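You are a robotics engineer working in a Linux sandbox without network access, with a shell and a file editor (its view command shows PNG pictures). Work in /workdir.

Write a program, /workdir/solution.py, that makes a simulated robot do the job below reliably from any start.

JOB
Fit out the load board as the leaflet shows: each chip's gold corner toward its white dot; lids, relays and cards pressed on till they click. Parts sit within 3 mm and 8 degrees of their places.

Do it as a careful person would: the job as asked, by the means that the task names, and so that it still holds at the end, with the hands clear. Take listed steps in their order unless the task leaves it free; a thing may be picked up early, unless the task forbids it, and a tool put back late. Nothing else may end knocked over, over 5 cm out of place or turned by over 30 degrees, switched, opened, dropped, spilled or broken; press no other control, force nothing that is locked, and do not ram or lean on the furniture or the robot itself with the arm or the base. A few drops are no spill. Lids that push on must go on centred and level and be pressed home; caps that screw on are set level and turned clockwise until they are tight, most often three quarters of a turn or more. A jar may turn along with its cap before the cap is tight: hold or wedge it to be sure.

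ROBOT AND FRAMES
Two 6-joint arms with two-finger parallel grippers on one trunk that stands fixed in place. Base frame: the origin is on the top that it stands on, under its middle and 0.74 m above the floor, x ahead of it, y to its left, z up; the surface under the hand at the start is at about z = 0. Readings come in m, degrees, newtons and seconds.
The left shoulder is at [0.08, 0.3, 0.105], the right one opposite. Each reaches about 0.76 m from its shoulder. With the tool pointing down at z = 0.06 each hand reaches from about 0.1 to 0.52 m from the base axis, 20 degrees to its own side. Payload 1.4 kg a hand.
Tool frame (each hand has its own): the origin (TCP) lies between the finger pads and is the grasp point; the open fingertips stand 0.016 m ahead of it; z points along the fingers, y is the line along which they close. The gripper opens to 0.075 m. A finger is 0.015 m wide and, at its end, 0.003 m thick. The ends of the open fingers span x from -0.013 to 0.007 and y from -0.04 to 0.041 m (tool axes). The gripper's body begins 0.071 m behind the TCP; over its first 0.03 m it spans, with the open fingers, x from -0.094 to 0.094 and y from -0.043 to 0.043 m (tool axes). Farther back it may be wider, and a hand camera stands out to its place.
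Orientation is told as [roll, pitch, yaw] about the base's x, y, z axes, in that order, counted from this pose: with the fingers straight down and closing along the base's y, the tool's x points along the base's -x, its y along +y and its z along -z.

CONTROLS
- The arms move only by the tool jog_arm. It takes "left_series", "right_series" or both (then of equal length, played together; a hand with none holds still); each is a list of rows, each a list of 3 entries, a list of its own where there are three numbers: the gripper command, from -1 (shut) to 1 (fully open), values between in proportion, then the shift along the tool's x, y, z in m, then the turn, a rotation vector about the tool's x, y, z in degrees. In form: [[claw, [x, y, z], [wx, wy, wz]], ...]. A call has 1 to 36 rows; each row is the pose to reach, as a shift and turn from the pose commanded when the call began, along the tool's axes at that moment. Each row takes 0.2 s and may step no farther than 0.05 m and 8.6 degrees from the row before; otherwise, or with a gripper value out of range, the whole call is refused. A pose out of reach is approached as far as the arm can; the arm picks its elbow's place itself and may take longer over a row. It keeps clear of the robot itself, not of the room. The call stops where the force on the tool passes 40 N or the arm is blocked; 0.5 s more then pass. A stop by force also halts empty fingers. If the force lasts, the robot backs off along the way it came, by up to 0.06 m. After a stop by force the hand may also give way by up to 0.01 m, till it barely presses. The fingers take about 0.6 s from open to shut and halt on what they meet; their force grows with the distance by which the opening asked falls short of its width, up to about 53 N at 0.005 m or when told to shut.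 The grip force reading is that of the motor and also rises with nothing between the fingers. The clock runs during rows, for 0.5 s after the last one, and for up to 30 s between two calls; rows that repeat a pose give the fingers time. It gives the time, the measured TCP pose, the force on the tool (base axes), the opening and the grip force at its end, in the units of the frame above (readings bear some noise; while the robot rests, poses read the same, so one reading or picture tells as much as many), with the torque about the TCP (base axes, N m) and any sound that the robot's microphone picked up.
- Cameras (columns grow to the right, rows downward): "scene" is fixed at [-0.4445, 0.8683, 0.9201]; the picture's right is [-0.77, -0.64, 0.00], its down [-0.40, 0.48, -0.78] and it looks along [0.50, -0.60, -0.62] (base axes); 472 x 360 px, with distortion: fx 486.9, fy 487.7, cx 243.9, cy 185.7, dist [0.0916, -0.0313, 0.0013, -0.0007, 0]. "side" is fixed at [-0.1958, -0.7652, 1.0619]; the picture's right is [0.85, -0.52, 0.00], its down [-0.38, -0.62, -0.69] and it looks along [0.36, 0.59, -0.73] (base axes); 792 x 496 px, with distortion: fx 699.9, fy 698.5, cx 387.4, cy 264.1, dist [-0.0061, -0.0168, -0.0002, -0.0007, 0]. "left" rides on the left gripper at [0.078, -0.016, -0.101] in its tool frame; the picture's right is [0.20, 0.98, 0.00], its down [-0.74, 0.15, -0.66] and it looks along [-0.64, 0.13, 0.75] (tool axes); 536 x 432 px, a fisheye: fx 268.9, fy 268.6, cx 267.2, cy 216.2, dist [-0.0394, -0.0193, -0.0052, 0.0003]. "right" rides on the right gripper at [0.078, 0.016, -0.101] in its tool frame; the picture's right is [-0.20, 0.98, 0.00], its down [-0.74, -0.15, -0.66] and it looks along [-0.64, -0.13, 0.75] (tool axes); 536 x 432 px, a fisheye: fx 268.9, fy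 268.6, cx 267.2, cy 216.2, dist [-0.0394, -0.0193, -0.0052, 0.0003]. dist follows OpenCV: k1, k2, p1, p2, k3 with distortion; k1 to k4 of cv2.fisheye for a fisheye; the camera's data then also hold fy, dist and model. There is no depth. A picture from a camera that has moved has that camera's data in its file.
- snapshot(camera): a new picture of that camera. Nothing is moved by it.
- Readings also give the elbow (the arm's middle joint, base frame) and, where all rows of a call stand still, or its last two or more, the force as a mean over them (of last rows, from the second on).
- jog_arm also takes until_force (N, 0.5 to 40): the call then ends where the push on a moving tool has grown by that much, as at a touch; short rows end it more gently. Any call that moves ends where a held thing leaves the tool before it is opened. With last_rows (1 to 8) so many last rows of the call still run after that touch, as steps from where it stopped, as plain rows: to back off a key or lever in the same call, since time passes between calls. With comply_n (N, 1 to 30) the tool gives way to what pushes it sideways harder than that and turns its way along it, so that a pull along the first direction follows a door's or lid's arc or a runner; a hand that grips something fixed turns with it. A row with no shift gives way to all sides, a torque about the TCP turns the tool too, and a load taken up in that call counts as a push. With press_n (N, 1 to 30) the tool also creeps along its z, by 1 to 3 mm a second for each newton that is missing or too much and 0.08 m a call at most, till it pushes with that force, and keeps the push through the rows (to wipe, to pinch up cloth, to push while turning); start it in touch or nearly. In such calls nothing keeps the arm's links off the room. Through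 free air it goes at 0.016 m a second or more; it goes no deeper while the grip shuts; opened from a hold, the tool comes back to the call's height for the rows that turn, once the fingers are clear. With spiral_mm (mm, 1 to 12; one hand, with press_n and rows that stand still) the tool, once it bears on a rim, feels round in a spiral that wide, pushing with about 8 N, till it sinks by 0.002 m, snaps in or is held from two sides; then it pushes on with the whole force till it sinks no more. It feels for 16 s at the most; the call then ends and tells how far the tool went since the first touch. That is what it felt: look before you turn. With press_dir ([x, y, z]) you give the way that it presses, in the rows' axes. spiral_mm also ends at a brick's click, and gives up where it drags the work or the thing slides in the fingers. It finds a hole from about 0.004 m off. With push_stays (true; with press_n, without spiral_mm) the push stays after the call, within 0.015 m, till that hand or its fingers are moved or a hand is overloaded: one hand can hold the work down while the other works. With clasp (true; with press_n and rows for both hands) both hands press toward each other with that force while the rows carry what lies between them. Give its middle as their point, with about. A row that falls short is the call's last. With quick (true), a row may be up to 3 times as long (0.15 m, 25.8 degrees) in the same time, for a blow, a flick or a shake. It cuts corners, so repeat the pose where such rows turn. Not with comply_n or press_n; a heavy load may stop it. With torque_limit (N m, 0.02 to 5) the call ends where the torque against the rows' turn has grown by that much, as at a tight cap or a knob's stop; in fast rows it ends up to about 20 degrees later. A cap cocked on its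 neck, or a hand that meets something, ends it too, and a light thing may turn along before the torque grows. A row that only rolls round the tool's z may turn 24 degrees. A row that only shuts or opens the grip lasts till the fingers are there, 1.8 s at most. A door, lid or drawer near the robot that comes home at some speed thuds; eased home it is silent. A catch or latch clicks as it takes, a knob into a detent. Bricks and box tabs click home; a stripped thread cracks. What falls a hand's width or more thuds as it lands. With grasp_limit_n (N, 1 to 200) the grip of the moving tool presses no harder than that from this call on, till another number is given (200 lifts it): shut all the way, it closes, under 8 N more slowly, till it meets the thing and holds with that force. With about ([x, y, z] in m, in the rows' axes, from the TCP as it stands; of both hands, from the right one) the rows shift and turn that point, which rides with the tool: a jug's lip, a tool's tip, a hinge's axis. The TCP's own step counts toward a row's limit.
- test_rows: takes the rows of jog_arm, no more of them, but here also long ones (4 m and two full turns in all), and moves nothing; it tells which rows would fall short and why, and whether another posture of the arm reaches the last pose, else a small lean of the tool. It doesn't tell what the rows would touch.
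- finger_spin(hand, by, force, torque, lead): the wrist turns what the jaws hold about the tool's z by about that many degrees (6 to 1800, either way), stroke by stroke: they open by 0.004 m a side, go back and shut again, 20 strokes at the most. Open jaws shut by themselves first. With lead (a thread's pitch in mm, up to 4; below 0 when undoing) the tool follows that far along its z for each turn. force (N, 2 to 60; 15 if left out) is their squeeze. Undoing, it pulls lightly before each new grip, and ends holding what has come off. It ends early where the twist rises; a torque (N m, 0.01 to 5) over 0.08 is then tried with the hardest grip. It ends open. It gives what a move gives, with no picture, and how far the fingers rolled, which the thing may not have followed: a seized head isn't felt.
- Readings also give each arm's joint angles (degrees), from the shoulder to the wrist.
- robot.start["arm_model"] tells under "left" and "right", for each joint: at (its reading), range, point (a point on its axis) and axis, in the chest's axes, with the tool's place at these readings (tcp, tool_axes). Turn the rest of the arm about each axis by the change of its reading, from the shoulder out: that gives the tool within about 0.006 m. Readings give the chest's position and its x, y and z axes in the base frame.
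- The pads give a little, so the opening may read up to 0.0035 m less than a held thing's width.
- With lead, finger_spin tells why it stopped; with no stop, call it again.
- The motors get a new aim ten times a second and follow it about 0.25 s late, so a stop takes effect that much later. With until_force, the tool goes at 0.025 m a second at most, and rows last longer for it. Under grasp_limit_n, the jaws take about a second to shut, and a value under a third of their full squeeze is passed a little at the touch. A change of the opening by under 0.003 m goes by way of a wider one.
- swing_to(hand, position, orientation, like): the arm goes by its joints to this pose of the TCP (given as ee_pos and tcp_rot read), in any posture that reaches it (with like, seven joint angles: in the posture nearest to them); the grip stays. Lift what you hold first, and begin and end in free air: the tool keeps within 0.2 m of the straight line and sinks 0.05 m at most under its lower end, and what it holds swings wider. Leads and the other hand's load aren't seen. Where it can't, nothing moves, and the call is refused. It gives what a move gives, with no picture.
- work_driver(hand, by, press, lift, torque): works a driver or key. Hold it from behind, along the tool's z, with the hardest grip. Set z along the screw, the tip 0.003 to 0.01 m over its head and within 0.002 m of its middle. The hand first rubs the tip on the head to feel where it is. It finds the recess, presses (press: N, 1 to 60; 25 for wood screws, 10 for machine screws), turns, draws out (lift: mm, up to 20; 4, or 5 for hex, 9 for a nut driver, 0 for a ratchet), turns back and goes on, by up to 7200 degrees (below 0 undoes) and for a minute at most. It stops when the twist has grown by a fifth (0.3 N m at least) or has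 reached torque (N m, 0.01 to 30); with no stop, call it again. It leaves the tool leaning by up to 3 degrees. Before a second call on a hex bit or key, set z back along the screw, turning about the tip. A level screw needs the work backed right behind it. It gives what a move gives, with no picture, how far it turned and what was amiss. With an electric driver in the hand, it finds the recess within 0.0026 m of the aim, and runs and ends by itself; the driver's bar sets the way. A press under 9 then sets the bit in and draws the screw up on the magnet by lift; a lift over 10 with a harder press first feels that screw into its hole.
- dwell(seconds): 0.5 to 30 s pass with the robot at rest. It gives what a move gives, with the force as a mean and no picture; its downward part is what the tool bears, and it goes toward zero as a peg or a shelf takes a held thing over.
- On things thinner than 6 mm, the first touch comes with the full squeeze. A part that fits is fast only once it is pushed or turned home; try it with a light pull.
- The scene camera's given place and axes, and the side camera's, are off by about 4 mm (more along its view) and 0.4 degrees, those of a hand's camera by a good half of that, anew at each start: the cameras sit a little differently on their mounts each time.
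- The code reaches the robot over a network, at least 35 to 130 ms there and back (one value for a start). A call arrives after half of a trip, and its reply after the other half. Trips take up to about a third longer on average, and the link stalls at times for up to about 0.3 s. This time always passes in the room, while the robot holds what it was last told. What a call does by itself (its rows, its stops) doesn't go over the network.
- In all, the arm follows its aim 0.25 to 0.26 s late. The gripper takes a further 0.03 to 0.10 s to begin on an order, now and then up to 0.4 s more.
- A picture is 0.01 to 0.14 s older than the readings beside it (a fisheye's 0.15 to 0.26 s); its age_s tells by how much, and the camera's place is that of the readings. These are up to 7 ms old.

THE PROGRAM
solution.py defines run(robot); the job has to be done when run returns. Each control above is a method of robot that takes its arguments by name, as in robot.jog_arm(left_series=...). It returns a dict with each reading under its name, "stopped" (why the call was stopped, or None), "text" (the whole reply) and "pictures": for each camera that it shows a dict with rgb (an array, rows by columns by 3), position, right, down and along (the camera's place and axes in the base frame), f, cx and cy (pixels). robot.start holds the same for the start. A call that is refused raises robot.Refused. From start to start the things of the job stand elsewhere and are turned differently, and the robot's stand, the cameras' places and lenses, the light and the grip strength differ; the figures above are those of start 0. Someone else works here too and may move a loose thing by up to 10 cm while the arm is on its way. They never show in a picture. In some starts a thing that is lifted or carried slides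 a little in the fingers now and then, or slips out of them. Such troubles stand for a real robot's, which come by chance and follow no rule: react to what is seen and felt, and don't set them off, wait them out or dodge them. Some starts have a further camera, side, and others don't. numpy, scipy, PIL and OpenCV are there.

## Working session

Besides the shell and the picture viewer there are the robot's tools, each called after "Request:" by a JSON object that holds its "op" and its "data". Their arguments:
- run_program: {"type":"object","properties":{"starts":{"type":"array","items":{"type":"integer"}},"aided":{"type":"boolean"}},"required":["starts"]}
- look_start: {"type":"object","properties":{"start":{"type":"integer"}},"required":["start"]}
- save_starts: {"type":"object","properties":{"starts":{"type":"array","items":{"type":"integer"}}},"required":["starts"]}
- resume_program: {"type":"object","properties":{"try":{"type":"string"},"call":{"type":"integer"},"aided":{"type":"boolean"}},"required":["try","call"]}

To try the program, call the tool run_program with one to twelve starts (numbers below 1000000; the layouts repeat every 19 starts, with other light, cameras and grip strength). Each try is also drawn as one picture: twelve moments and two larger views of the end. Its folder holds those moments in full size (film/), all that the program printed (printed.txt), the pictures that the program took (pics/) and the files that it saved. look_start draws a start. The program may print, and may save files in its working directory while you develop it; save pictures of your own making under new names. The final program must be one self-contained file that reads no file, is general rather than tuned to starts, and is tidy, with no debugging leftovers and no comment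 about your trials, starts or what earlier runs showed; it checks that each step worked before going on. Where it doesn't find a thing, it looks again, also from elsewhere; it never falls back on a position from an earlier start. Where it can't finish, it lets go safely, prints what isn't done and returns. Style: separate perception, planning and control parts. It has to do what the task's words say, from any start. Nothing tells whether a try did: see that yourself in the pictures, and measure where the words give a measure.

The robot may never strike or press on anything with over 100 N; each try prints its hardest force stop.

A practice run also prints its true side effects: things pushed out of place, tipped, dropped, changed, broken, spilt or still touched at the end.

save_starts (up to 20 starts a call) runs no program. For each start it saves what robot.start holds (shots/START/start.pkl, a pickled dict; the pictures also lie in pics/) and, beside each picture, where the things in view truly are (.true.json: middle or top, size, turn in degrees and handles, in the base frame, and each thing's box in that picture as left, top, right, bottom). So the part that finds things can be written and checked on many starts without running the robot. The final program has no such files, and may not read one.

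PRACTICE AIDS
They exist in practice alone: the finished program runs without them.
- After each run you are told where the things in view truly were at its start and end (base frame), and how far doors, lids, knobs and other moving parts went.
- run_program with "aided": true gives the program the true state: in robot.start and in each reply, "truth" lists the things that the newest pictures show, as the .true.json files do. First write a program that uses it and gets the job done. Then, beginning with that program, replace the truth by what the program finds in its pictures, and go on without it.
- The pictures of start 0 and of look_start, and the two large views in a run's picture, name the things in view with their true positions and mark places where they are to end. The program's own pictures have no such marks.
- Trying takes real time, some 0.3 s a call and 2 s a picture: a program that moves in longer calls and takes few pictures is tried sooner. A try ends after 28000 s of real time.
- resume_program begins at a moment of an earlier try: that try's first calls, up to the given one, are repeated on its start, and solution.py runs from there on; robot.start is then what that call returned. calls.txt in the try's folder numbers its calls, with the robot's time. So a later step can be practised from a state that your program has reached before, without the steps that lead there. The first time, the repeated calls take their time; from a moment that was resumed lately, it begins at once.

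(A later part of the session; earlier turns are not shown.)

```bash
cd /workdir; cat src/a_geometry.py src/b_robot.py src/c_kit.py
```

```text
"""Fits out the load board: finds the parts with the hand cameras and seats them in the leaflet's order.

Lengths are in millimetres and angles in degrees; a twist holds a shift and a rotation vector in radians.
A pose is a 4 x 4 matrix. The world frame is the robot's base frame, with the table top at z = 0.
"""
import copy
import itertools
from collections import Counter, namedtuple

import cv2
import numpy as np
from scipy.ndimage import gaussian_filter1d
from scipy.spatial import cKDTree
from scipy.spatial.transform import Rotation

cv2.setNumThreads(1)


# ======================================================================================================================
# Geometry
# ======================================================================================================================

TOOL_DOWN = np.diag([-1.0, 1.0, -1.0])
TWIST_UNITS = np.array([1, 1, 1] + [np.pi / 180] * 3)


def pose(rotation=None, position=(0, 0, 0)):
    result = np.eye(4)
    if rotation is not None:
        result[:3, :3] = rotation
    result[:3, 3] = position
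    return result


def shift(x=0.0, y=0.0, z=0.0):
    return pose(position=(x, y, z))


def sin(degrees):
    return np.sin(np.radians(degrees))


def cos(degrees):
    return np.cos(np.radians(degrees))


def turn_x(degrees):
    return pose([[1, 0, 0], [0, cos(degrees), -sin(degrees)], [0, sin(degrees), cos(degrees)]])


def turn_y(degrees):
    return pose([[cos(degrees), 0, sin(degrees)], [0, 1, 0], [-sin(degrees), 0, cos(degrees)]])


def turn_z(degrees):
    return pose([[cos(degrees), -sin(degrees), 0], [sin(degrees), cos(degrees), 0], [0, 0, 1]])


def invert(frame):
    return pose(frame[:3, :3].T, -frame[:3, :3].T @ frame[:3, 3])


def apply(frame, points):
    return np.asarray(points, float) @ frame[:3, :3].T + frame[:3, 3]


def from_twist(twist):
    return pose(cv2.Rodrigues(np.array(twist[3:], float))[0], twist[:3])


def to_twist(frame):
    return np.r_[frame[:3, 3], Rotation.from_matrix(frame[:3, :3]).as_rotvec()]


def adjoint(frame):
    """Carries a twist from the axes of a frame into those of its parent."""
    rotation = frame[:3, :3]
    return np.block([[rotation, np.cross(frame[:3, 3], rotation.T).T], [np.zeros((3, 3)), rotation]])


def norm(vectors):
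    return np.linalg.norm(vectors, axis=-1)


def unit(vectors):
    return vectors / (norm(vectors)[..., None] + 1e-12)


def angle_between(first, second):
    """The turn that separates two poses."""
    return np.degrees(np.arccos(np.clip((np.sum(first[:3, :3] * second[:3, :3]) - 1) / 2, -1, 1)))


def blend(first, second, share):
    """The pose a share of the way from the first to the second."""
    return first @ from_twist(share * to_twist(invert(first) @ second))


def lattice(*axes):
    """All combinations of the values along the given axes, one a row."""
    return np.stack(np.meshgrid(*axes, indexing="ij"), -1).reshape(-1, len(axes)).astype(float)


class Shape:
    """A thing made of boxes and upright cylinders, with sample points along its visible edges."""

    def __init__(self, spacing):
        self.spacing = spacing
        self.points, self.tangents = np.zeros((0, 3)), np.zeros((0, 3))
        self.drawn = np.zeros(0, bool)
        self.boxes, self.cylinders, self.limbs = np.zeros((0, 2, 3)), np.zeros((0, 5)), []
        self.corners = []

    def _add(self, points, tangents, drawn=False):
        self.points, self.tangents = np.vstack([self.points, points]), np.vstack([self.tangents, tangents])
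        self.drawn = np.r_[self.drawn, [drawn] * len(points)]

    def _sample(self, start, end):
        start, end = np.array(start, float), np.array(end, float)
        length = norm(end - start)
        count = max(1, round((length - 2.4) / self.spacing) + 1)
        along = np.linspace(1.2, length - 1.2, count) if count > 1 else np.array([length / 2])
        direction = (end - start) / length
        return start + along[:, None] * direction, np.tile(direction, (count, 1))

    def line(self, start, end, drawn=False):
        """An edge between two faces or colours, or with drawn a thin light line."""
        self._add(*self._sample(start, end), drawn)

    def loop(self, corners, drawn=False):
        for start, end in zip(corners, corners[1:] + corners[:1]):
            self.line(start, end, drawn)

    def rectangle(self, x, y, z, size_x, size_y, drawn=False):
        self.loop([(x + i * size_x / 2, y + j * size_y / 2, z) for i, j in ((-1, -1), (1, -1), (1, 1), (-1, 1))], drawn)

    def circle(self, x, y, z, radius):
        angles = np.linspace(0, 360, max(12, int(2 * np.pi * radius / self.spacing)), endpoint=False)
        self._add(np.c_[x + radius * cos(angles), y + radius * sin(angles), z + 0 * angles],
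                  np.c_[-sin(angles), cos(angles), 0 * angles])

    def solid(self, x, y, size_x, size_y, bottom, top):
        """A box that takes up room but adds no edges."""
        low, high = (x - size_x / 2, y - size_y / 2, bottom), (x + size_x / 2, y + size_y / 2, top)
        self.boxes = np.concatenate([self.boxes, [[low, high]]])
        self.corners.append(lattice(*zip(low, high)))

    def box(self, x, y, size_x, size_y, bottom, top):
        self.solid(x, y, size_x, size_y, bottom, top)
        for z in (bottom, top):
            self.rectangle(x, y, z, size_x, size_y)
        for corner in lattice((x - size_x / 2, x + size_x / 2), (y - size_y / 2, y + size_y / 2)):
            self.line((*corner, bottom), (*corner, top))

    def rod(self, x, y, radius, bottom, top):
        """A cylinder that takes up room but adds no edges."""
        self.cylinders = np.vstack([self.cylinders, (x, y, radius, bottom, top)])
        angles, heights = lattice(np.arange(0, 360, 22.5), (bottom, top)).T
        self.corners.append(np.c_[x + radius * cos(angles), y + radius * sin(angles), heights])

    def cylinder(self, x, y, radius, bottom, top):
        self.rod(x, y, radius, bottom, top)
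        self.limbs.append((x, y, radius, bottom, top))
        for z in (bottom, top):
            self.circle(x, y, z, radius)

    def edges(self, eye):
        """Points, tangents and kinds of the edges, with the cylinders' sides as they show from the eye."""
        points, tangents = [self.points], [self.tangents]
        for x, y, radius, bottom, top in self.limbs:
            towards = eye[:2] - (x, y)
            spread = np.arccos(min(1.0, radius / max(norm(towards), 1e-6)))
            for angle in np.arctan2(towards[1], towards[0]) + np.array([-spread, spread]):
                foot = (x + radius * np.cos(angle), y + radius * np.sin(angle))
                side = self._sample((*foot, bottom), (*foot, top))
                points.append(side[0])
                tangents.append(side[1])
        points = np.vstack(points)
        return points, np.vstack(tangents), np.r_[self.drawn, np.zeros(len(points) - len(self.drawn), bool)]

    def blocks(self, eye, points, reach=1.0, margin=-0.15):
        """Which rays from the eye meet the shape, grown by the margin, within reach times the way to their point."""
        rays = points - eye
        rays = np.where(abs(rays) < 1e-9, 1e-9, rays)[:, None]
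        low, high = (self.boxes[:, 0] - margin - eye) / rays, (self.boxes[:, 1] + margin - eye) / rays
        enter, leave = np.minimum(low, high).max(2), np.maximum(low, high).min(2)
        if len(self.cylinders):
            x, y, radius, bottom, top = self.cylinders.T
            square = rays[..., 0] ** 2 + rays[..., 1] ** 2
            middle = (rays[..., 0] * (x - eye[0]) + rays[..., 1] * (y - eye[1])) / square
            half = middle ** 2 - ((x - eye[0]) ** 2 + (y - eye[1]) ** 2 - (radius + margin) ** 2) / square
            half = np.sign(half) * np.sqrt(abs(half))
            low, high = (bottom - margin - eye[2]) / rays[..., 2], (top + margin - eye[2]) / rays[..., 2]
            enter = np.c_[enter, np.maximum(middle - half, np.minimum(low, high))]
            leave = np.c_[leave, np.minimum(middle + half, np.maximum(low, high))]
        return ((enter < leave) & (enter < reach) & (leave > 0)).any(1)

    def vertices(self):
        return np.vstack(self.corners)

    def middle(self):
        return (self.vertices().min(0) + self.vertices().max(0)) / 2

    def radius(self):
        return norm(self.vertices() - self.middle()).max()
from a_geometry import *


# ======================================================================================================================
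# The robot's build
# ======================================================================================================================

SIDES = {"left": 1, "right": -1}
SHOULDER_OUT, UPPER_ARM, FOREARM, FOREARM_BEND, WRIST_LINK = 20.0, 264.0, 252.2, 13.76, 74.0
WRIST_TO_TCP = np.array([44.0, 0.0, 166.4])
JOINT_LOW = np.array([-135.0, -80.0, 22.0, -87.0, -86.0, -116.0])
JOINT_HIGH = np.array([135.0, 112.0, 172.0, 87.0, 86.0, 116.0])
FULL_OPENING = 75.0

# A finger's corners in the tool frame, with y counted outward from its pad.
TIP_INNER, TIP_OUTER, TIP_BACK = (5.4, 0.0, 15.6), (5.3, 2.7, 15.9), (-9.8, -0.16, 11.7)
KNUCKLE, FINGER_SHOULDER, FINGER_BACK = (5.47, 7.52, -11.98), (5.57, 22.91, -49.03), (-41.82, 1.52, -25.24)
FINGER_FRONT = (6.07, 3.01, -53.6)
FINGER_PIECES = (
    np.array([TIP_INNER, TIP_OUTER, (-8.5, 0, 15), (-8.5, 2.7, 15), KNUCKLE, (5.7, 1, -12), (-31, 1, -12)]),
    np.array([KNUCKLE, (5.7, 1, -12), (-31, 1, -12), FINGER_SHOULDER, (5.6, 25, -64), (6, 2.5, -64), (-70, 2.5, -57)]),
)


def arm_base(hand):
    return np.array([60.0, 300.0 * SIDES[hand], 105.0])


def arm_points(hand, joints):
    """Shoulder, elbow, the forearm's end and the wrist, for joints (swing, shoulder, elbow, pitch, roll, spin)."""
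    swing, shoulder, elbow, pitch = joints[:4]
    leans = np.array([90, shoulder, shoulder + elbow - FOREARM_BEND, shoulder + elbow + pitch])
    lengths = np.array([SHOULDER_OUT, UPPER_ARM, FOREARM, WRIST_LINK])
    out, up = np.cumsum(lengths * sin(leans)), np.cumsum(lengths * cos(leans))
    return arm_base(hand) + np.c_[out * cos(swing), out * sin(swing), up]


def forward_kinematics(hand, joints):
    wrist = turn_z(joints[0]) @ turn_y(sum(joints[1:4]) - 180) @ turn_x(joints[4]) @ turn_z(joints[5])
    rotation = wrist[:3, :3] @ TOOL_DOWN
    return pose(rotation, arm_points(hand, joints)[3] + rotation @ WRIST_TO_TCP)


def inverse_kinematics(hand, tool):
    """The joints that give a tool pose, or those of the stretched arm if it is too far."""
    wrist = tool[:3, 3] - tool[:3, :3] @ WRIST_TO_TCP - arm_base(hand)
    swing = np.degrees(np.arctan2(wrist[1], wrist[0]))
    local = turn_z(-swing)[:3, :3] @ tool[:3, :3] @ TOOL_DOWN
    lean, roll, spin = np.degrees([np.arctan2(local[0, 2], local[2, 2]), np.arcsin(np.clip(-local[1, 2], -1, 1)),
                                   np.arctan2(local[1, 0], local[1, 1])])
    out, up = norm(wrist[:2]) - SHOULDER_OUT + WRIST_LINK * sin(lean), wrist[2] + WRIST_LINK * cos(lean)
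    bend = np.degrees(np.arccos(np.clip(
        (out ** 2 + up ** 2 - UPPER_ARM ** 2 - FOREARM ** 2) / (2 * UPPER_ARM * FOREARM), -1, 1)))
    shoulder = np.degrees(np.arctan2(out, up) - np.arctan2(FOREARM * sin(bend), UPPER_ARM + FOREARM * cos(bend)))
    elbow = bend + FOREARM_BEND
    return np.array([swing, shoulder, elbow, lean + 180 - shoulder - elbow, roll, spin])


def joint_margin(joints):
    return min((joints - JOINT_LOW).min(), (JOINT_HIGH - joints).min())


def joint_twists(hand, joints):
    """What a degree of each joint does to the tool, as columns of twists in the world's axes."""
    swung = turn_z(joints[0])
    leant = swung @ turn_y(sum(joints[1:4]) - 180)
    axes = np.array([swung[:3, 2], *[swung[:3, 1]] * 3, leant[:3, 0], (leant @ turn_x(joints[4]))[:3, 2]])
    pivots = np.vstack([arm_base(hand), arm_points(hand, joints)[[0, 1, 2, 3, 3]]])
    return np.radians(np.c_[np.cross(pivots, axes), axes].T)


def finger_points(corners, side, opening):
    return (np.asarray(corners, float) + (0, opening / 2, 0)) * (1, side, 1)
from b_robot import *


# ======================================================================================================================
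# The kit and the leaflet's steps
# ======================================================================================================================
# The board's frame lies in the middle of its top, x away from the robot. A part's frame lies in the middle of its
# underside and is parallel to the board's when the part is seated.

BOARD_TOP, TRAY_TOP = 14.3, 14.0
SITE_X, SITES_Y, PIN_Y, PIN_TOP = -26.0, (44.0, -44.0), 22.0, 30.0
SOCKET_X, SOCKETS_Y, SOCKET_TOP = 40.0, (57.0, 19.0, -19.0, -57.0), 8.3
SLOTS_Y, SLOT_TOP = (108.0, -108.0), 11.5
TRAY_SLOTS = ((74, 42), (74, -42))
TRAY_HOLES = ((26, 60), (26, -60))
TRAY_POCKETS = ((-72, 60), (-72, 20), (-72, -20), (-72, -60))
TRAY_PEDESTALS, PEDESTAL_TOP = ((-18, 24), (-18, -24)), 22.0


def board_shape():
    shape = Shape(3.0)
    shape.solid(0, 0, 123.5, 249.5, -3.6, 0)
    shape.rectangle(0, 0, 0, 123.5, 249.5)
    shape.solid(0, 0, 133.3, 261.0, -BOARD_TOP, -3.6)
    shape.rectangle(0, 0, -3.6, 133.3, 261.0)
    for y in SITES_Y:
        shape.rectangle(SITE_X, y, 0, 22.1, 22.1)
        shape.rectangle(SITE_X, y, 0, 44.6, 58.8, drawn=True)
        shape.circle(SITE_X - 28, y + 25.1, 0, 3.1)
        for side in (-1, 1):
            shape.rod(SITE_X, y + side * PIN_Y, 2.5, 0, PIN_TOP)
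    for y in SOCKETS_Y:
        shape.box(SOCKET_X, y, 17.95, 22.8, 0, SOCKET_TOP)
        shape.rectangle(SOCKET_X, y, SOCKET_TOP, 8.6, 14.85)
    for y in SLOTS_Y:
        shape.box(0, y, 67.7, 11.9, 0, SLOT_TOP)
        shape.rectangle(0, y, SLOT_TOP, 56.7, 3.0)
    return shape


def board_top_shape():
    shape = Shape(5.0)
    shape.solid(0, 0, 123.5, 249.5, -1, 0)
    shape.rectangle(0, 0, 0, 123.5, 249.5)
    return shape


def tray_shape():
    shape = Shape(3.5)
    shape.box(0, 0, 183.6, 163.6, 0, TRAY_TOP)
    for x, y in TRAY_SLOTS:
        shape.rectangle(x, y, TRAY_TOP, 2.6, 58)
    for x, y in TRAY_HOLES:
        shape.circle(x, y, TRAY_TOP, 9.7)
    for x, y in TRAY_POCKETS:
        shape.rectangle(x, y, TRAY_TOP, 9.5, 15.5)
    for x, y in TRAY_PEDESTALS:
        shape.solid(x, y, 16, 16, TRAY_TOP, PEDESTAL_TOP - 0.5)
    return shape


def with_pin_holes(shape, top):
    for side in (-1, 1):
        shape.circle(0, side * PIN_Y, top, 2.8)
    return shape


def block_shape():
    shape = Shape(1.8)
    shape.box(0, 0, 41.75, 55.9, 0.15, 9.8)
    shape.box(0, 0, 19.75, 19.75, 9.8, 16.55)
    return with_pin_holes(shape, 9.8)


def nest_shape():
    shape, (wide, long, top, floor, pocket, mouth, channel) = Shape(1.8), (20.93, 27.93, 12.8, 3.66, 13.95, 15.74, 10.92)
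    shape.solid(0, 0, 2 * wide, 2 * long, 0.3, floor)
    shape.rectangle(0, 0, 0.3, 2 * wide, 2 * long)
    shape.rectangle(0, 0, floor, 21.5, 21.5)
    for side in (-1, 1):
        shape.solid(0, side * (long + pocket + 1) / 2, 2 * wide, long - pocket - 1, 0.3, top)
        rim, foot = ([(wide, channel), (inner, channel), (inner, inner), (-inner, inner), (-inner, channel), (-wide, channel)]
                     for inner in (mouth, pocket))
        shape.loop([(x, side * y, top) for x, y in [(wide, long), *rim, (-wide, long)]])
        for start, end in zip(foot, foot[1:]):
            shape.line((start[0], side * start[1], floor), (end[0], side * end[1], floor))
        shape.line((side * wide, -channel, floor), (side * wide, channel, floor))
        for end in (-1, 1):
            shape.solid(end * (pocket + wide) / 2, side * (channel + long) / 2, wide - pocket, long - channel, 0.3, top)
            shape.line((end * wide, side * long, 0.3), (end * wide, side * long, top))
            shape.line((end * wide, side * channel, floor), (end * wide, side * channel, top))
    return with_pin_holes(shape, top)


def chip_shape():
    shape = Shape(1.5)
    for size, bottom, top, edge in ((26.9, 0, 1.5, 0), (25.55, 1.5, 5, 5)):
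        shape.solid(0, 0, size, size, bottom, top)
        shape.rectangle(0, 0, edge, size, size)
    shape.rectangle(4.0, -1.4, 5, 8.5, 19.4)
    shape.line((-1.05, 12.7, 5), (-12.7, 1.05, 5))
    return shape


def lid_shape():
    shape = Shape(1.8)
    shape.box(0, 0, 41.8, 56.0, 0.3, 8.7)
    shape.circle(0, 0, 8.7, 9.33)
    return with_pin_holes(shape, 8.7)


def sink_shape():
    shape = Shape(1.5)
    shape.cylinder(0, 0, 16.05, 11.9, 28)
    shape.rod(0, 0, 8.5, 0, 11.9)
    return shape


def relay_shape():
    shape = Shape(1.5)
    shape.box(0, 0, 15.6, 20.6, 8.4, 29.8)
    shape.solid(0, 0, 7.6, 13.6, 0, 8.4)
    shape.rectangle(0, 0, 0.2, 7.6, 13.6)
    return shape


def card_shape():
    shape = Shape(1.8)
    shape.box(0, 0, 55.9, 10.5, 36.35, 47)
    shape.box(0, 0, 56, 1.6, 0, 36.35)
    for x, y in lattice((-12.1, 12.1), (-1.5, 1.5)):
        shape.box(x, y, 12.8, 1.35, 16.8, 28)
    return shape


def finger_shape():
    """The outlines of the open fingers, in the tool frame."""
    shape = Shape(3.0)
    for side in (-1, 1):
        for ends in ((TIP_INNER, TIP_OUTER), (TIP_OUTER, KNUCKLE), (KNUCKLE, FINGER_SHOULDER), (TIP_BACK, FINGER_BACK),
                     (TIP_INNER, FINGER_FRONT)):
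            shape.line(*finger_points(ends, side, FULL_OPENING))
    return shape


BOARD, BOARD_FACE, TRAY, FINGERS = board_shape(), board_top_shape(), tray_shape(), finger_shape()

# A way to hold a part: the jaws close along its y turned by heading, on two faces of that width and length that reach
# from bottom to top. Of two ways, the one with the lower cost is preferred.
Hold = namedtuple("Hold", "heading width length bottom top cost")

# symmetry: how many turns about z leave the part the same. lies: the ways it may lie on the table, likeliest first.
# homes: its places on the tray. entry: the height over the board at which it meets its seat's rim or pins.
Kind = namedtuple("Kind", "name colour shape symmetry lies homes holds entry clicks")
Step = namedtuple("Step", "name kind seat base")

UPRIGHT, OVERTURNED, ON_SIDE, ON_END = np.eye(4), turn_x(180), turn_y(90), turn_x(90)
ROUND = 12


def plate(name, colour, shape, top, clicks):
    return Kind(name, colour, shape, 2, (UPRIGHT, OVERTURNED, ON_SIDE, ON_END), (),
                (Hold(0, 56, 42, 0, top, 0.0), Hold(90, 42, 56, 0, top, 0.2)), PIN_TOP, clicks)


def relay(colour):
    return Kind(colour + " relay", colour, relay_shape(), 2, (UPRIGHT, ON_SIDE, ON_END, OVERTURNED),
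                tuple(shift(x, y, 6) for x, y in TRAY_POCKETS),
                (Hold(0, 21, 16, 8, 30, 0.0), Hold(90, 16, 21, 8, 30, 0.0)), SOCKET_TOP, True)


def card(colour):
    return Kind(colour + " card", colour, card_shape(), 2, (turn_x(82.3), OVERTURNED, ON_SIDE),
                tuple(shift(x, y, 4.5) @ turn_z(90) for x, y in TRAY_SLOTS),
                (Hold(90, 56, 10.5, 36.4, 47, 0.0), Hold(0, 10.5, 56, 36.4, 47, 0.0)), SLOT_TOP, True)


BLOCK = plate("contact block", "tan", block_shape(), 10, False)
NEST = plate("chip nest", "blue", nest_shape(), 13, False)._replace(holds=(Hold(0, 56, 42, 0, 13, 0.0),))
LID = plate("socket lid", "black", lid_shape(), 9, True)
CHIP = Kind("chip", "black or yellow", chip_shape(), 1, (UPRIGHT, OVERTURNED),
            tuple(shift(x, y, PEDESTAL_TOP) @ turn_z(heading) for x, y in TRAY_PEDESTALS for heading in (0, 90, 180, 270)),
            (Hold(0, 27, 27, 0, 5, 0.0), Hold(90, 27, 27, 0, 5, 0.0)), 23.0, False)
SINK = Kind("heat sink", "silver", sink_shape(), ROUND, (UPRIGHT, OVERTURNED, ON_SIDE),
            tuple(shift(x, y, 4) for x, y in TRAY_HOLES),
            tuple(Hold(heading, 32, 8, 12, 28, 0.0) for heading in range(0, 180, 30)), 32.0, False)
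ORANGE_RELAY, WHITE_RELAY, RED_CARD, YELLOW_CARD = relay("orange"), relay("white"), card("red"), card("yellow")


def leaflet_steps():
    """The steps in the leaflet's order; a step's base is the step that it builds on."""
    steps, below = [], (None, None)
    for kind, height in ((BLOCK, 0.0), (NEST, 10.0), (CHIP, 16.8), (LID, 23.0), (SINK, 22.0)):
        names = [f"{kind.name} on site {number}" for number in (1, 2)]
        steps += [Step(name, kind, shift(SITE_X, y, height), base) for name, y, base in zip(names, SITES_Y, below)]
        below = names
    for number, (kind, y) in enumerate(zip((ORANGE_RELAY, WHITE_RELAY, ORANGE_RELAY, ORANGE_RELAY), SOCKETS_Y), 1):
        steps.append(Step(f"{kind.name} in K{number}", kind, shift(SOCKET_X, y, 0.3), None))
    for number, (kind, y) in enumerate(zip((RED_CARD, YELLOW_CARD), SLOTS_Y), 1):
        steps.append(Step(f"{kind.name} in J{number}", kind, shift(0, y, 1.5), None))
    return steps


STEPS = leaflet_steps()


def twins(kind):
    """The turns that leave a part the same."""
    return [turn_z(360 * index / kind.symmetry) for index in range(kind.symmetry)]


def resting(kind, turn, x, y, floor=0.0):
    """The pose of a part that lies turned in this way with its middle over a spot."""
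    place = turn @ pose(position=-kind.shape.middle())
    return shift(x, y, floor + 0.15 - apply(place, kind.shape.vertices())[:, 2].min()) @ place
```

```bash
cd /workdir; cat src/d_view.py src/e_calibration.py src/f_search.py
```

```text
from c_kit import *


# ======================================================================================================================
# Perception: pictures and the poses of known shapes in them
# ======================================================================================================================

GRIPPER_ROW = 305
IMAGE_CIRCLE = 256

Fit = namedtuple("Fit", "pose information support count")
Prior = namedtuple("Prior", "pose frame spread")
Edges = namedtuple("Edges", "points pixels normals offsets strengths apart")


def lookup(image, pixels, interpolation=cv2.INTER_LINEAR):
    """The image's values at an array of pixels of any shape."""
    count = pixels.size // 2
    flat = np.zeros((count // 1024 + 1) * 1024 * 2, np.float32)
    flat[:2 * count] = pixels.ravel()
    values = cv2.remap(image, flat.reshape(-1, 1024, 2), None, interpolation)
    return values.reshape(-1, *image.shape[2:])[:count].reshape(*pixels.shape[:-1], *image.shape[2:])


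class View:
    """A hand camera's picture, with the arm's state at the time."""

    def __init__(self, picture, hand, joints, swing_side, opening):
        self.rgb = np.ascontiguousarray(picture["rgb"])
        self.focal, self.centre = np.array([picture["f"], picture["fy"]]), np.array([picture["cx"], picture["cy"]])
        self.distortion = picture["dist"]
        self.hand, self.joints, self.swing_side, self.opening = hand, joints, swing_side, opening
        self.tool = self.camera = self.to_camera = self.zones = self.table_colour = None

    def locate(self, tool, mount):
        """Sets where the picture was taken from, and marks what the gripper covers."""
        self.tool, self.camera = tool, tool @ mount
        self.to_camera = invert(self.camera)
        self.zones = np.ones(self.rgb.shape[:2], np.uint8)
        cv2.circle(self.zones, tuple(self.centre.round().astype(int)), IMAGE_CIRCLE, 0, -1)
        self.zones[:3] = self.zones[GRIPPER_ROW:] = 1
        for side, mark in ((-1, 2), (1, 4)):
            finger = np.zeros_like(self.zones)
            for piece in FINGER_PIECES:
                pixels = self.project(apply(tool, finger_points(piece, side, self.opening)))
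                cv2.fillConvexPoly(finger, cv2.convexHull(pixels.round().astype(np.int32)), mark)
            self.zones |= cv2.dilate(finger, np.ones((7, 7), np.uint8))

    @property
    def eye(self):
        return self.camera[:3, 3]

    def project(self, points):
        local = apply(self.to_camera, points)
        aside = np.hypot(local[..., 0], local[..., 1]) + 1e-9
        angle = np.minimum(np.arctan2(aside, local[..., 2]), 1.3)
        square, (k1, k2, k3, k4) = angle * angle, self.distortion
        scale = angle * (1 + square * (k1 + square * (k2 + square * (k3 + square * k4)))) / aside
        return local[..., :2] * scale[..., None] * self.focal + self.centre

    def pixel_size(self, points):
        return norm(points - self.eye) / self.focal[0]

    def zone_at(self, pixels):
        columns = np.clip(pixels[..., 0].round().astype(int), 0, self.zones.shape[1] - 1)
        return self.zones[np.clip(pixels[..., 1].round().astype(int), 0, self.zones.shape[0] - 1), columns]

    def shows(self, points, held=False):
        """Which points the gripper leaves in sight; of a held thing, the fingers hide little."""
        zone = self.zone_at(self.project(points))
        if not held:
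            return zone == 0
        local, eye = apply(invert(self.tool), points), apply(invert(self.tool), self.eye)
        hidden = zone & 1 > 0
        for side, mark in ((-1, 2), (1, 4)):
            behind = (side * local[:, 1] > self.opening / 2 - 1.5) | (side * eye[1] > self.opening / 2 - 1)
            hidden |= (zone & mark > 0) & (local[:, 0] < 9) & behind
        return ~hidden


def visible_edges(view, shape, place, others=(), held=False):
    """The shape's edge points in sight: points and tangents in its own frame, and which are drawn lines."""
    eye = apply(invert(place), view.eye)
    points, tangents, drawn = shape.edges(eye)
    world = apply(place, points)
    keep = np.flatnonzero(view.shows(world, held) & (norm(np.cross(tangents, unit(points - eye))) > 0.3))
    keep = keep[~shape.blocks(eye, points[keep])]
    for other, other_place in others:
        back = invert(other_place)
        keep = keep[~other.blocks(apply(back, view.eye), apply(back, world[keep]), 0.985, 0.6)]
    return points[keep], tangents[keep], drawn[keep]


def image_normals(view, place, points, tangents):
    pixels = view.project(apply(place, points))
    along = unit(view.project(apply(place, points + 0.1 * tangents)) - pixels)
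    return pixels, np.c_[-along[:, 1], along[:, 0]]


def stand_apart(points, tangents, pixels, normals, least=2.8):
    """Which edge points have no other edge running close beside them in the picture."""
    pairs = cKDTree(pixels).query_pairs(least + 1.5, output_type="ndarray")
    first, second = np.vstack([pairs, pairs[:, ::-1]]).T
    close = ((abs(np.sum((pixels[second] - pixels[first]) * normals[first], 1)) < least)
             & (abs(np.sum(normals[first] * normals[second], 1)) > 0.6)
             & (norm(np.cross(points[second] - points[first], tangents[first])) > 1))
    return ~np.isin(np.arange(len(points)), first[close])


def find_edges(view, place, samples, reach):
    """Searches across each edge point for the three clearest steps in the picture."""
    points, tangents, drawn = samples
    pixels, normals = image_normals(view, place, points, tangents)
    steps = np.arange(-reach - 3, reach + 3.01, 0.5)
    across = pixels[:, None] + normals[:, None] * steps[:, None]
    along = normals[:, None, ::-1] * (1, -1)
    profiles = lookup(view.rgb, np.stack([across - along, across, across + along]), cv2.INTER_CUBIC).mean(0)
    response = norm(gaussian_filter1d(profiles, 1.6, axis=1, order=1)) * 2 / np.sqrt(3)
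    if drawn.any():
        grey = profiles[drawn].mean(2)
        response[drawn] = np.maximum(0, gaussian_filter1d(grey, 2, axis=1) - gaussian_filter1d(grey, 4, axis=1))
    before, here, after = response[:, 5:-7], response[:, 6:-6], response[:, 7:-5]
    offsets = steps[6:-6] + 0.25 * (before - after) / np.minimum(before - 2 * here + after, -1e-9)
    strengths = np.where((here > before) & (here >= after) & (here > 1.2), here, 0)
    best = np.argsort(-strengths, 1)[:, :3]
    strengths, offsets = np.take_along_axis(strengths, best, 1), np.take_along_axis(offsets, best, 1)
    offsets[strengths <= 0.2 * strengths[:, :1]] = 99
    return Edges(points, pixels, normals, offsets, strengths, stand_apart(points, tangents, pixels, normals))


def edge_jacobian(view, place, points, normals):
    """How far each edge point moves across its edge for a twist of the shape."""
    moved = view.project(apply(place, points + np.vstack([np.zeros(3), 0.01 * np.eye(3)])[:, None]))
    gradient = np.sum((moved[1:] - moved[0]) * normals, 2).T / 0.01
    return np.c_[gradient, np.cross(points, gradient)]


def prior_terms(prior, place):
    """The prior's weighted residual and its derivative by a twist of the shape."""
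    weights = 1 / (np.asarray(prior.spread) * TWIST_UNITS)
    into = invert(prior.frame) @ place
    return weights * to_twist(into @ invert(prior.pose) @ prior.frame), weights[:, None] * adjoint(into)


def refine(views, shape, place, prior, others=(), held=False, reaches=(4, 2.5, 2)):
    """Fits a shape's edges to those in the pictures, starting near its pose."""
    fit = Fit(place, np.zeros((6, 6)), 0.0, 0)
    for reach in reaches:
        samples = [(view, visible_edges(view, shape, place, others, held)) for view in views]
        found = [(view, find_edges(view, place, seen, reach)) for view, seen in samples if len(seen[0]) > 3]
        if not found:
            break
        jacobian = np.vstack([edge_jacobian(view, place, edges.points, edges.normals) for view, edges in found])
        edges = Edges(*map(np.concatenate, zip(*[edges for _, edges in found])))
        prior_residual, prior_jacobian = prior_terms(prior, place)
        twist, rows = np.zeros(6), np.arange(len(jacobian))
        for scale in reach * np.array([0.7, 0.55, 0.45, 0.35, 0.3, 0.25]):
            nearest = abs(edges.offsets - (jacobian @ twist)[:, None]).argmin(1)
            offsets, strengths = edges.offsets[rows, nearest], edges.strengths[rows, nearest]
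            residual = offsets - jacobian @ twist
            weights = 2 * strengths ** 2 / (strengths ** 2 + 9) / (1 + (residual / scale) ** 2) ** 2
            weights *= np.where(edges.apart, 1, 0.15) * (offsets < 50)
            information = jacobian.T @ (jacobian * weights[:, None])
            twist = np.linalg.solve(information + prior_jacobian.T @ prior_jacobian,
                                    jacobian.T @ (weights * np.minimum(offsets, 50)) - prior_jacobian.T @ prior_residual)
        place = place @ from_twist(twist)
        support = np.average(np.exp(-(residual / 0.9) ** 2), weights=np.where(edges.apart, 1, 0.3))
        fit = Fit(place, information, support, len(rows))
    return fit
from d_view import *


# ======================================================================================================================
# Perception: where the hands truly are
# ======================================================================================================================

# An arm's errors: camera mount (a twist), joint offsets, sag of four joints, play of the first joint, base (a twist).
MOUNT, OFFSETS, SAG, PLAY, BASE = slice(0, 6), slice(6, 12), slice(12, 16), 16, slice(17, 23)
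ERROR_MEANS = np.array([0.0] * 12 + [0.3, 0.05, 0.65, -0.5] + [-0.1] + [0, 0, 0, 0, -0.8, 0])
ERROR_SPREADS = np.array([1.8, 1.6, 3.0, 0.25, 0.25, 0.25] + [0.6, 0.7, 1.0, 2.6, 2.2, 2.6] + [0.3, 0.6, 0.5, 0.4] + [0.05]
                         + [8, 8, 2.5, 0.3, 0.4, 0.01])
POSE_NOISE = np.array([0.3, 0.3, 0.3, 0.08, 0.08, 0.08]) * TWIST_UNITS

Sighting = namedtuple("Sighting", "hand joints swing_side seen weights")


def error_basis(joints, swing_side):
    """How the joints' offsets, sag and play add to their readings."""
    lean = sum(joints[1:4]) - 180
    pitch_load, roll_load = -sin(lean) * cos(joints[4]), sin(joints[4]) * cos(lean)
    elbow_load = sin(joints[1] + joints[2] - FOREARM_BEND) + 0.3 * pitch_load
    loads = (sin(joints[1]) + 0.6 * elbow_load, elbow_load, pitch_load, roll_load)
    return np.c_[np.eye(6), np.eye(6)[:, 1:5] * loads, np.eye(6)[:, 0] * swing_side]


def whitening(information, extra_covariance):
    covariance = np.linalg.inv(information + 1e-6 * np.eye(6)) + extra_covariance
    return np.linalg.inv(np.linalg.cholesky((covariance + covariance.T) / 2))


class Calibration:
    """Learns both arms' errors, and the board's place, from pictures of the board and of the fingers."""

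    def __init__(self, mounts):
        self.given_mounts = mounts
        self.errors = {hand: ERROR_MEANS.copy() for hand in SIDES}
        self.covariance = {hand: np.diag(ERROR_SPREADS ** 2) for hand in SIDES}
        self.board = None
        self.sightings, self.finger_sightings = [], {}

    def mount(self, hand):
        return self.given_mounts[hand] @ from_twist(self.errors[hand][MOUNT] * TWIST_UNITS)

    def _base_error(self, hand):
        base = pose(position=arm_base(hand))
        return base @ from_twist(self.errors[hand][BASE] * TWIST_UNITS) @ invert(base)

    def _joint_errors(self, hand, joints, swing_side):
        return error_basis(joints, swing_side) @ self.errors[hand][OFFSETS.start:BASE.start]

    def tool(self, hand, joints, swing_side=0.0):
        """The tool's true pose at these joint readings."""
        return self._base_error(hand) @ forward_kinematics(hand, joints + self._joint_errors(hand, joints, swing_side))

    def joints(self, hand, tool):
        """The joint readings at which the tool truly has this pose, the first joint's play aside."""
        true = inverse_kinematics(hand, invert(self._base_error(hand)) @ tool)
        guess = true - self.errors[hand][OFFSETS]
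        return true - self._joint_errors(hand, guess, 0.0)

    def locate(self, view):
        view.locate(self.tool(view.hand, view.joints, view.swing_side), self.mount(view.hand))
        return view

    def camera_jacobian(self, hand, joints, swing_side=0.0):
        """The camera's pose, and its twist in the world's axes for each of the arm's errors."""
        camera = self.tool(hand, joints, swing_side) @ self.mount(hand)
        twists = joint_twists(hand, joints + self._joint_errors(hand, joints, swing_side))
        return camera, np.c_[adjoint(camera) * TWIST_UNITS, twists @ error_basis(joints, swing_side),
                             adjoint(pose(position=arm_base(hand))) * TWIST_UNITS]

    def add_board(self, view, fit):
        seen = view.to_camera @ fit.pose
        noise = adjoint(invert(seen)) * POSE_NOISE
        self.sightings.append(Sighting(view.hand, view.joints, view.swing_side, seen,
                                       whitening(fit.information, noise @ noise.T)))
        self.solve()

    def add_fingers(self, hand, fit):
        """Takes a fit of the fingers, made with the present mount and with the tool at the origin."""
        noise = np.diag((np.array([0.15] * 3 + [0.1] * 3) * TWIST_UNITS) ** 2)
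        self.finger_sightings[hand] = invert(self.mount(hand)) @ fit.pose, whitening(fit.information, noise)
        self.solve()

    def _residuals(self, columns, size):
        for sighting in self.sightings:
            camera, twists = self.camera_jacobian(sighting.hand, sighting.joints, sighting.swing_side)
            jacobian = np.zeros((6, size))
            jacobian[:, columns[sighting.hand]] = adjoint(invert(self.board)) @ twists
            jacobian[:, -3:] = -np.eye(6)[:, [0, 1, 5]]
            yield sighting.weights @ to_twist(invert(self.board) @ camera @ sighting.seen), sighting.weights @ jacobian
        for hand, (seen, weights) in self.finger_sightings.items():
            jacobian = np.zeros((6, size))
            jacobian[:, columns[hand]][:, MOUNT] = adjoint(self.mount(hand)) * TWIST_UNITS
            yield weights @ to_twist(self.mount(hand) @ seen), weights @ jacobian

    def solve(self):
        count = len(ERROR_MEANS)
        columns = {hand: slice(index * count, (index + 1) * count) for index, hand in enumerate(SIDES)}
        stiffness = np.r_[np.tile(ERROR_SPREADS, 2), 200, 200, 1] ** -2
        for attempt in range(6):
            normal = np.diag(stiffness)
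            gradient = stiffness * np.concatenate([self.errors[hand] - ERROR_MEANS for hand in SIDES] + [np.zeros(3)])
            for residual, jacobian in self._residuals(columns, len(stiffness)):
                weight = 1 / (1 + residual @ residual / 40) if attempt or len(self.sightings) > 16 else 1.0
                normal += weight * jacobian.T @ jacobian
                gradient += weight * jacobian.T @ residual
            covariance = np.linalg.inv(normal)
            step = -covariance @ gradient
            for hand, own in columns.items():
                self.errors[hand] = self.errors[hand] + step[own]
                self.covariance[hand] = covariance[own, own]
            if self.board is not None:
                self.board = self.board @ from_twist([step[-3], step[-2], 0, 0, 0, step[-1]])
            if step @ normal @ step < 2:
                break
from e_calibration import *


# ======================================================================================================================
# Perception: colours, and the search for a shape of a given colour
# ======================================================================================================================

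TABLE_RGB = np.array([100.0, 126.0, 155.0])

# Ranges of log(B / R), log(G * G / (R * B)) and brightness, in a picture balanced so that the table shows as above.
COLOURS = {
    "table": ((0.31, 0.66), (-0.14, 0.20), (0.42, 1.6)),
    "green": ((-0.10, 0.95), (0.22, 3.0), (0.2, 1.6)),
    "tan": ((-0.64, -0.06), (-0.18, 0.38), (0.5, 2.0)),
    "blue": ((0.70, 3.0), (-0.55, 0.12), (0.3, 2.0)),
    "black": ((-0.25, 0.38), (-0.35, 0.22), (-1.0, 0.55)),
    "silver": ((-0.12, 0.27), (-0.22, 0.12), (0.5, 3.0)),
    "white": ((-0.12, 0.25), (-0.22, 0.12), (0.6, 3.0)),
    "grey": ((0.02, 0.31), (-0.22, 0.10), (0.42, 1.3)),
    "orange": ((-3.0, -0.62), (-0.48, 0.42), (0.3, 3.0)),
    "yellow": ((-3.0, -0.45), (0.42, 3.0), (0.4, 3.0)),
    "red": ((-3.0, -0.25), (-3.0, -0.50), (0.3, 3.0)),
}
COLOUR_SOFTNESS = (0.10, 0.12, 0.12)


def table_colour(view):
    """The colour that the table has in this picture, or None if too little of it shows."""
    spots = lattice(np.arange(-450, 451, 15), np.arange(-450, 451, 15), [0]) + (*view.eye[:2], 0)
    colours = lookup(view.rgb, view.project(spots[view.shows(spots)])) + 4.0
    blueness = np.log(colours[:, 2] / colours[:, 0])
    bluish = (blueness > 0.22) & (blueness < 0.8) & (colours[:, 2] > 1.05 * colours[:, 1]) & (colours[:, 2] > 70)
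    return np.median(colours[bluish], 0) if bluish.sum() > 60 else None


def likeness(view, colour, rgb):
    """How well pixels of the view go with a named colour, from 0 to 1."""
    balanced = (rgb + np.float32(4)) * (TABLE_RGB / view.table_colour).astype(np.float32)
    red, green, blue = np.moveaxis(np.log(balanced), -1, 0)
    measures = (blue - red, 2 * green - red - blue, balanced.max(-1) / np.float32(TABLE_RGB.max()))
    return np.max([np.prod([np.clip(np.minimum(measure - low, high - measure) / softness + 0.5, 0, 1)
                            for measure, (low, high), softness in zip(measures, COLOURS[name], COLOUR_SOFTNESS)], 0)
                   for name in colour.split(" or ")], 0)


def evidence(view, colour, middle, radius, blur):
    """Colour likeness and gradient tensor in a window round a point, and the window's corner."""
    half = int(1.15 * radius / view.pixel_size(middle)) + 10
    corner = np.clip(view.project(middle).astype(int) - half, 0, np.array(view.rgb.shape[1::-1]) - 8)
    window = view.rgb[corner[1]:corner[1] + 2 * half, corner[0]:corner[0] + 2 * half]
    smooth = cv2.GaussianBlur(window.astype(np.float32), (0, 0), 0.6 * blur)
    across, down = cv2.Sobel(smooth, -1, 1, 0) / 8, cv2.Sobel(smooth, -1, 0, 1) / 8
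    tensor = np.dstack([(across * across).mean(2), (across * down).mean(2), (down * down).mean(2)])
    return cv2.GaussianBlur(likeness(view, colour, smooth), (0, 0), 0.5 * blur), tensor, corner


def match_scores(view, shape, colour, places, offsets, others=(), held=False, blur=1.3):
    """How well the shape fits the picture at each place, moved by each offset, and how much of it is in sight."""
    middle = apply(places[0], shape.middle())
    moves = (view.project(middle + offsets) - view.project(middle))[:, None]
    like, tensor, corner = evidence(view, colour, middle, shape.radius() + norm(offsets).max() + 6, blur)
    scores, counts = np.zeros((len(places), len(offsets))), np.zeros(len(places))
    for index, place in enumerate(places):
        points, tangents, _ = visible_edges(view, shape, place, others, held)
        if len(points) < 12:
            continue
        points, tangents = points[::1 + len(points) // 130], tangents[::1 + len(points) // 130]
        eye = apply(invert(place), view.eye)
        aside = unit(np.cross(tangents, points - eye)) * 1.4 * blur * view.pixel_size(middle)
        ahead, behind = (shape.blocks(eye, points + side * aside, np.inf, 0.0) for side in (1, -1))
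        outline = ahead != behind
        if outline.sum() < 6:
            continue
        inward = (aside * np.where(ahead, 1, -1)[:, None])[outline]
        inside, outside = (lookup(like, view.project(apply(place, points[outline] + side * inward)) - corner + moves)
                           for side in (1, -1))
        pixels, normals = image_normals(view, place, points, tangents)
        xx, xy, yy = np.moveaxis(lookup(tensor, pixels - corner + moves), -1, 0)
        across = np.maximum(0, xx * normals[:, 0] ** 2 + 2 * xy * normals.prod(1) + yy * normals[:, 1] ** 2)
        across, along = np.sqrt(across), np.sqrt(np.maximum(0, xx + yy - across))
        sharpness = (np.maximum(0, across - along) / (across + 2)).mean(1)
        scores[index] = inside.mean(1) - 0.7 * outside.mean(1) + sharpness
        counts[index] = len(points)
    return scores, counts


def search(views, shape, colour, places, offsets, others=(), held=False, blur=1.3, keep=1):
    """The best few of the places, each moved by its best offset, as pairs of score and pose."""
    scores, counts = zip(*[match_scores(view, shape, colour, places, offsets, others, held, blur) for view in views])
    shares = np.minimum(np.array(counts), 40)[..., None]
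    scores = (np.array(scores) * shares).sum(0) / np.maximum(shares.sum(0), 20)
    return [(scores[index].max(), pose(position=offsets[scores[index].argmax()]) @ places[index])
            for index in np.argsort(-scores.max(1))[:keep]]


def flat_offsets(reach, step):
    offsets = lattice(np.arange(-reach, reach + 0.01, step), np.arange(-reach, reach + 0.01, step), [0])
    return offsets[norm(offsets) <= 1.1 * reach]


def turned_about(place, point, turn):
    """The pose turned, in the world's axes, about a point."""
    return pose(position=point) @ turn @ pose(position=-np.asarray(point)) @ place
```

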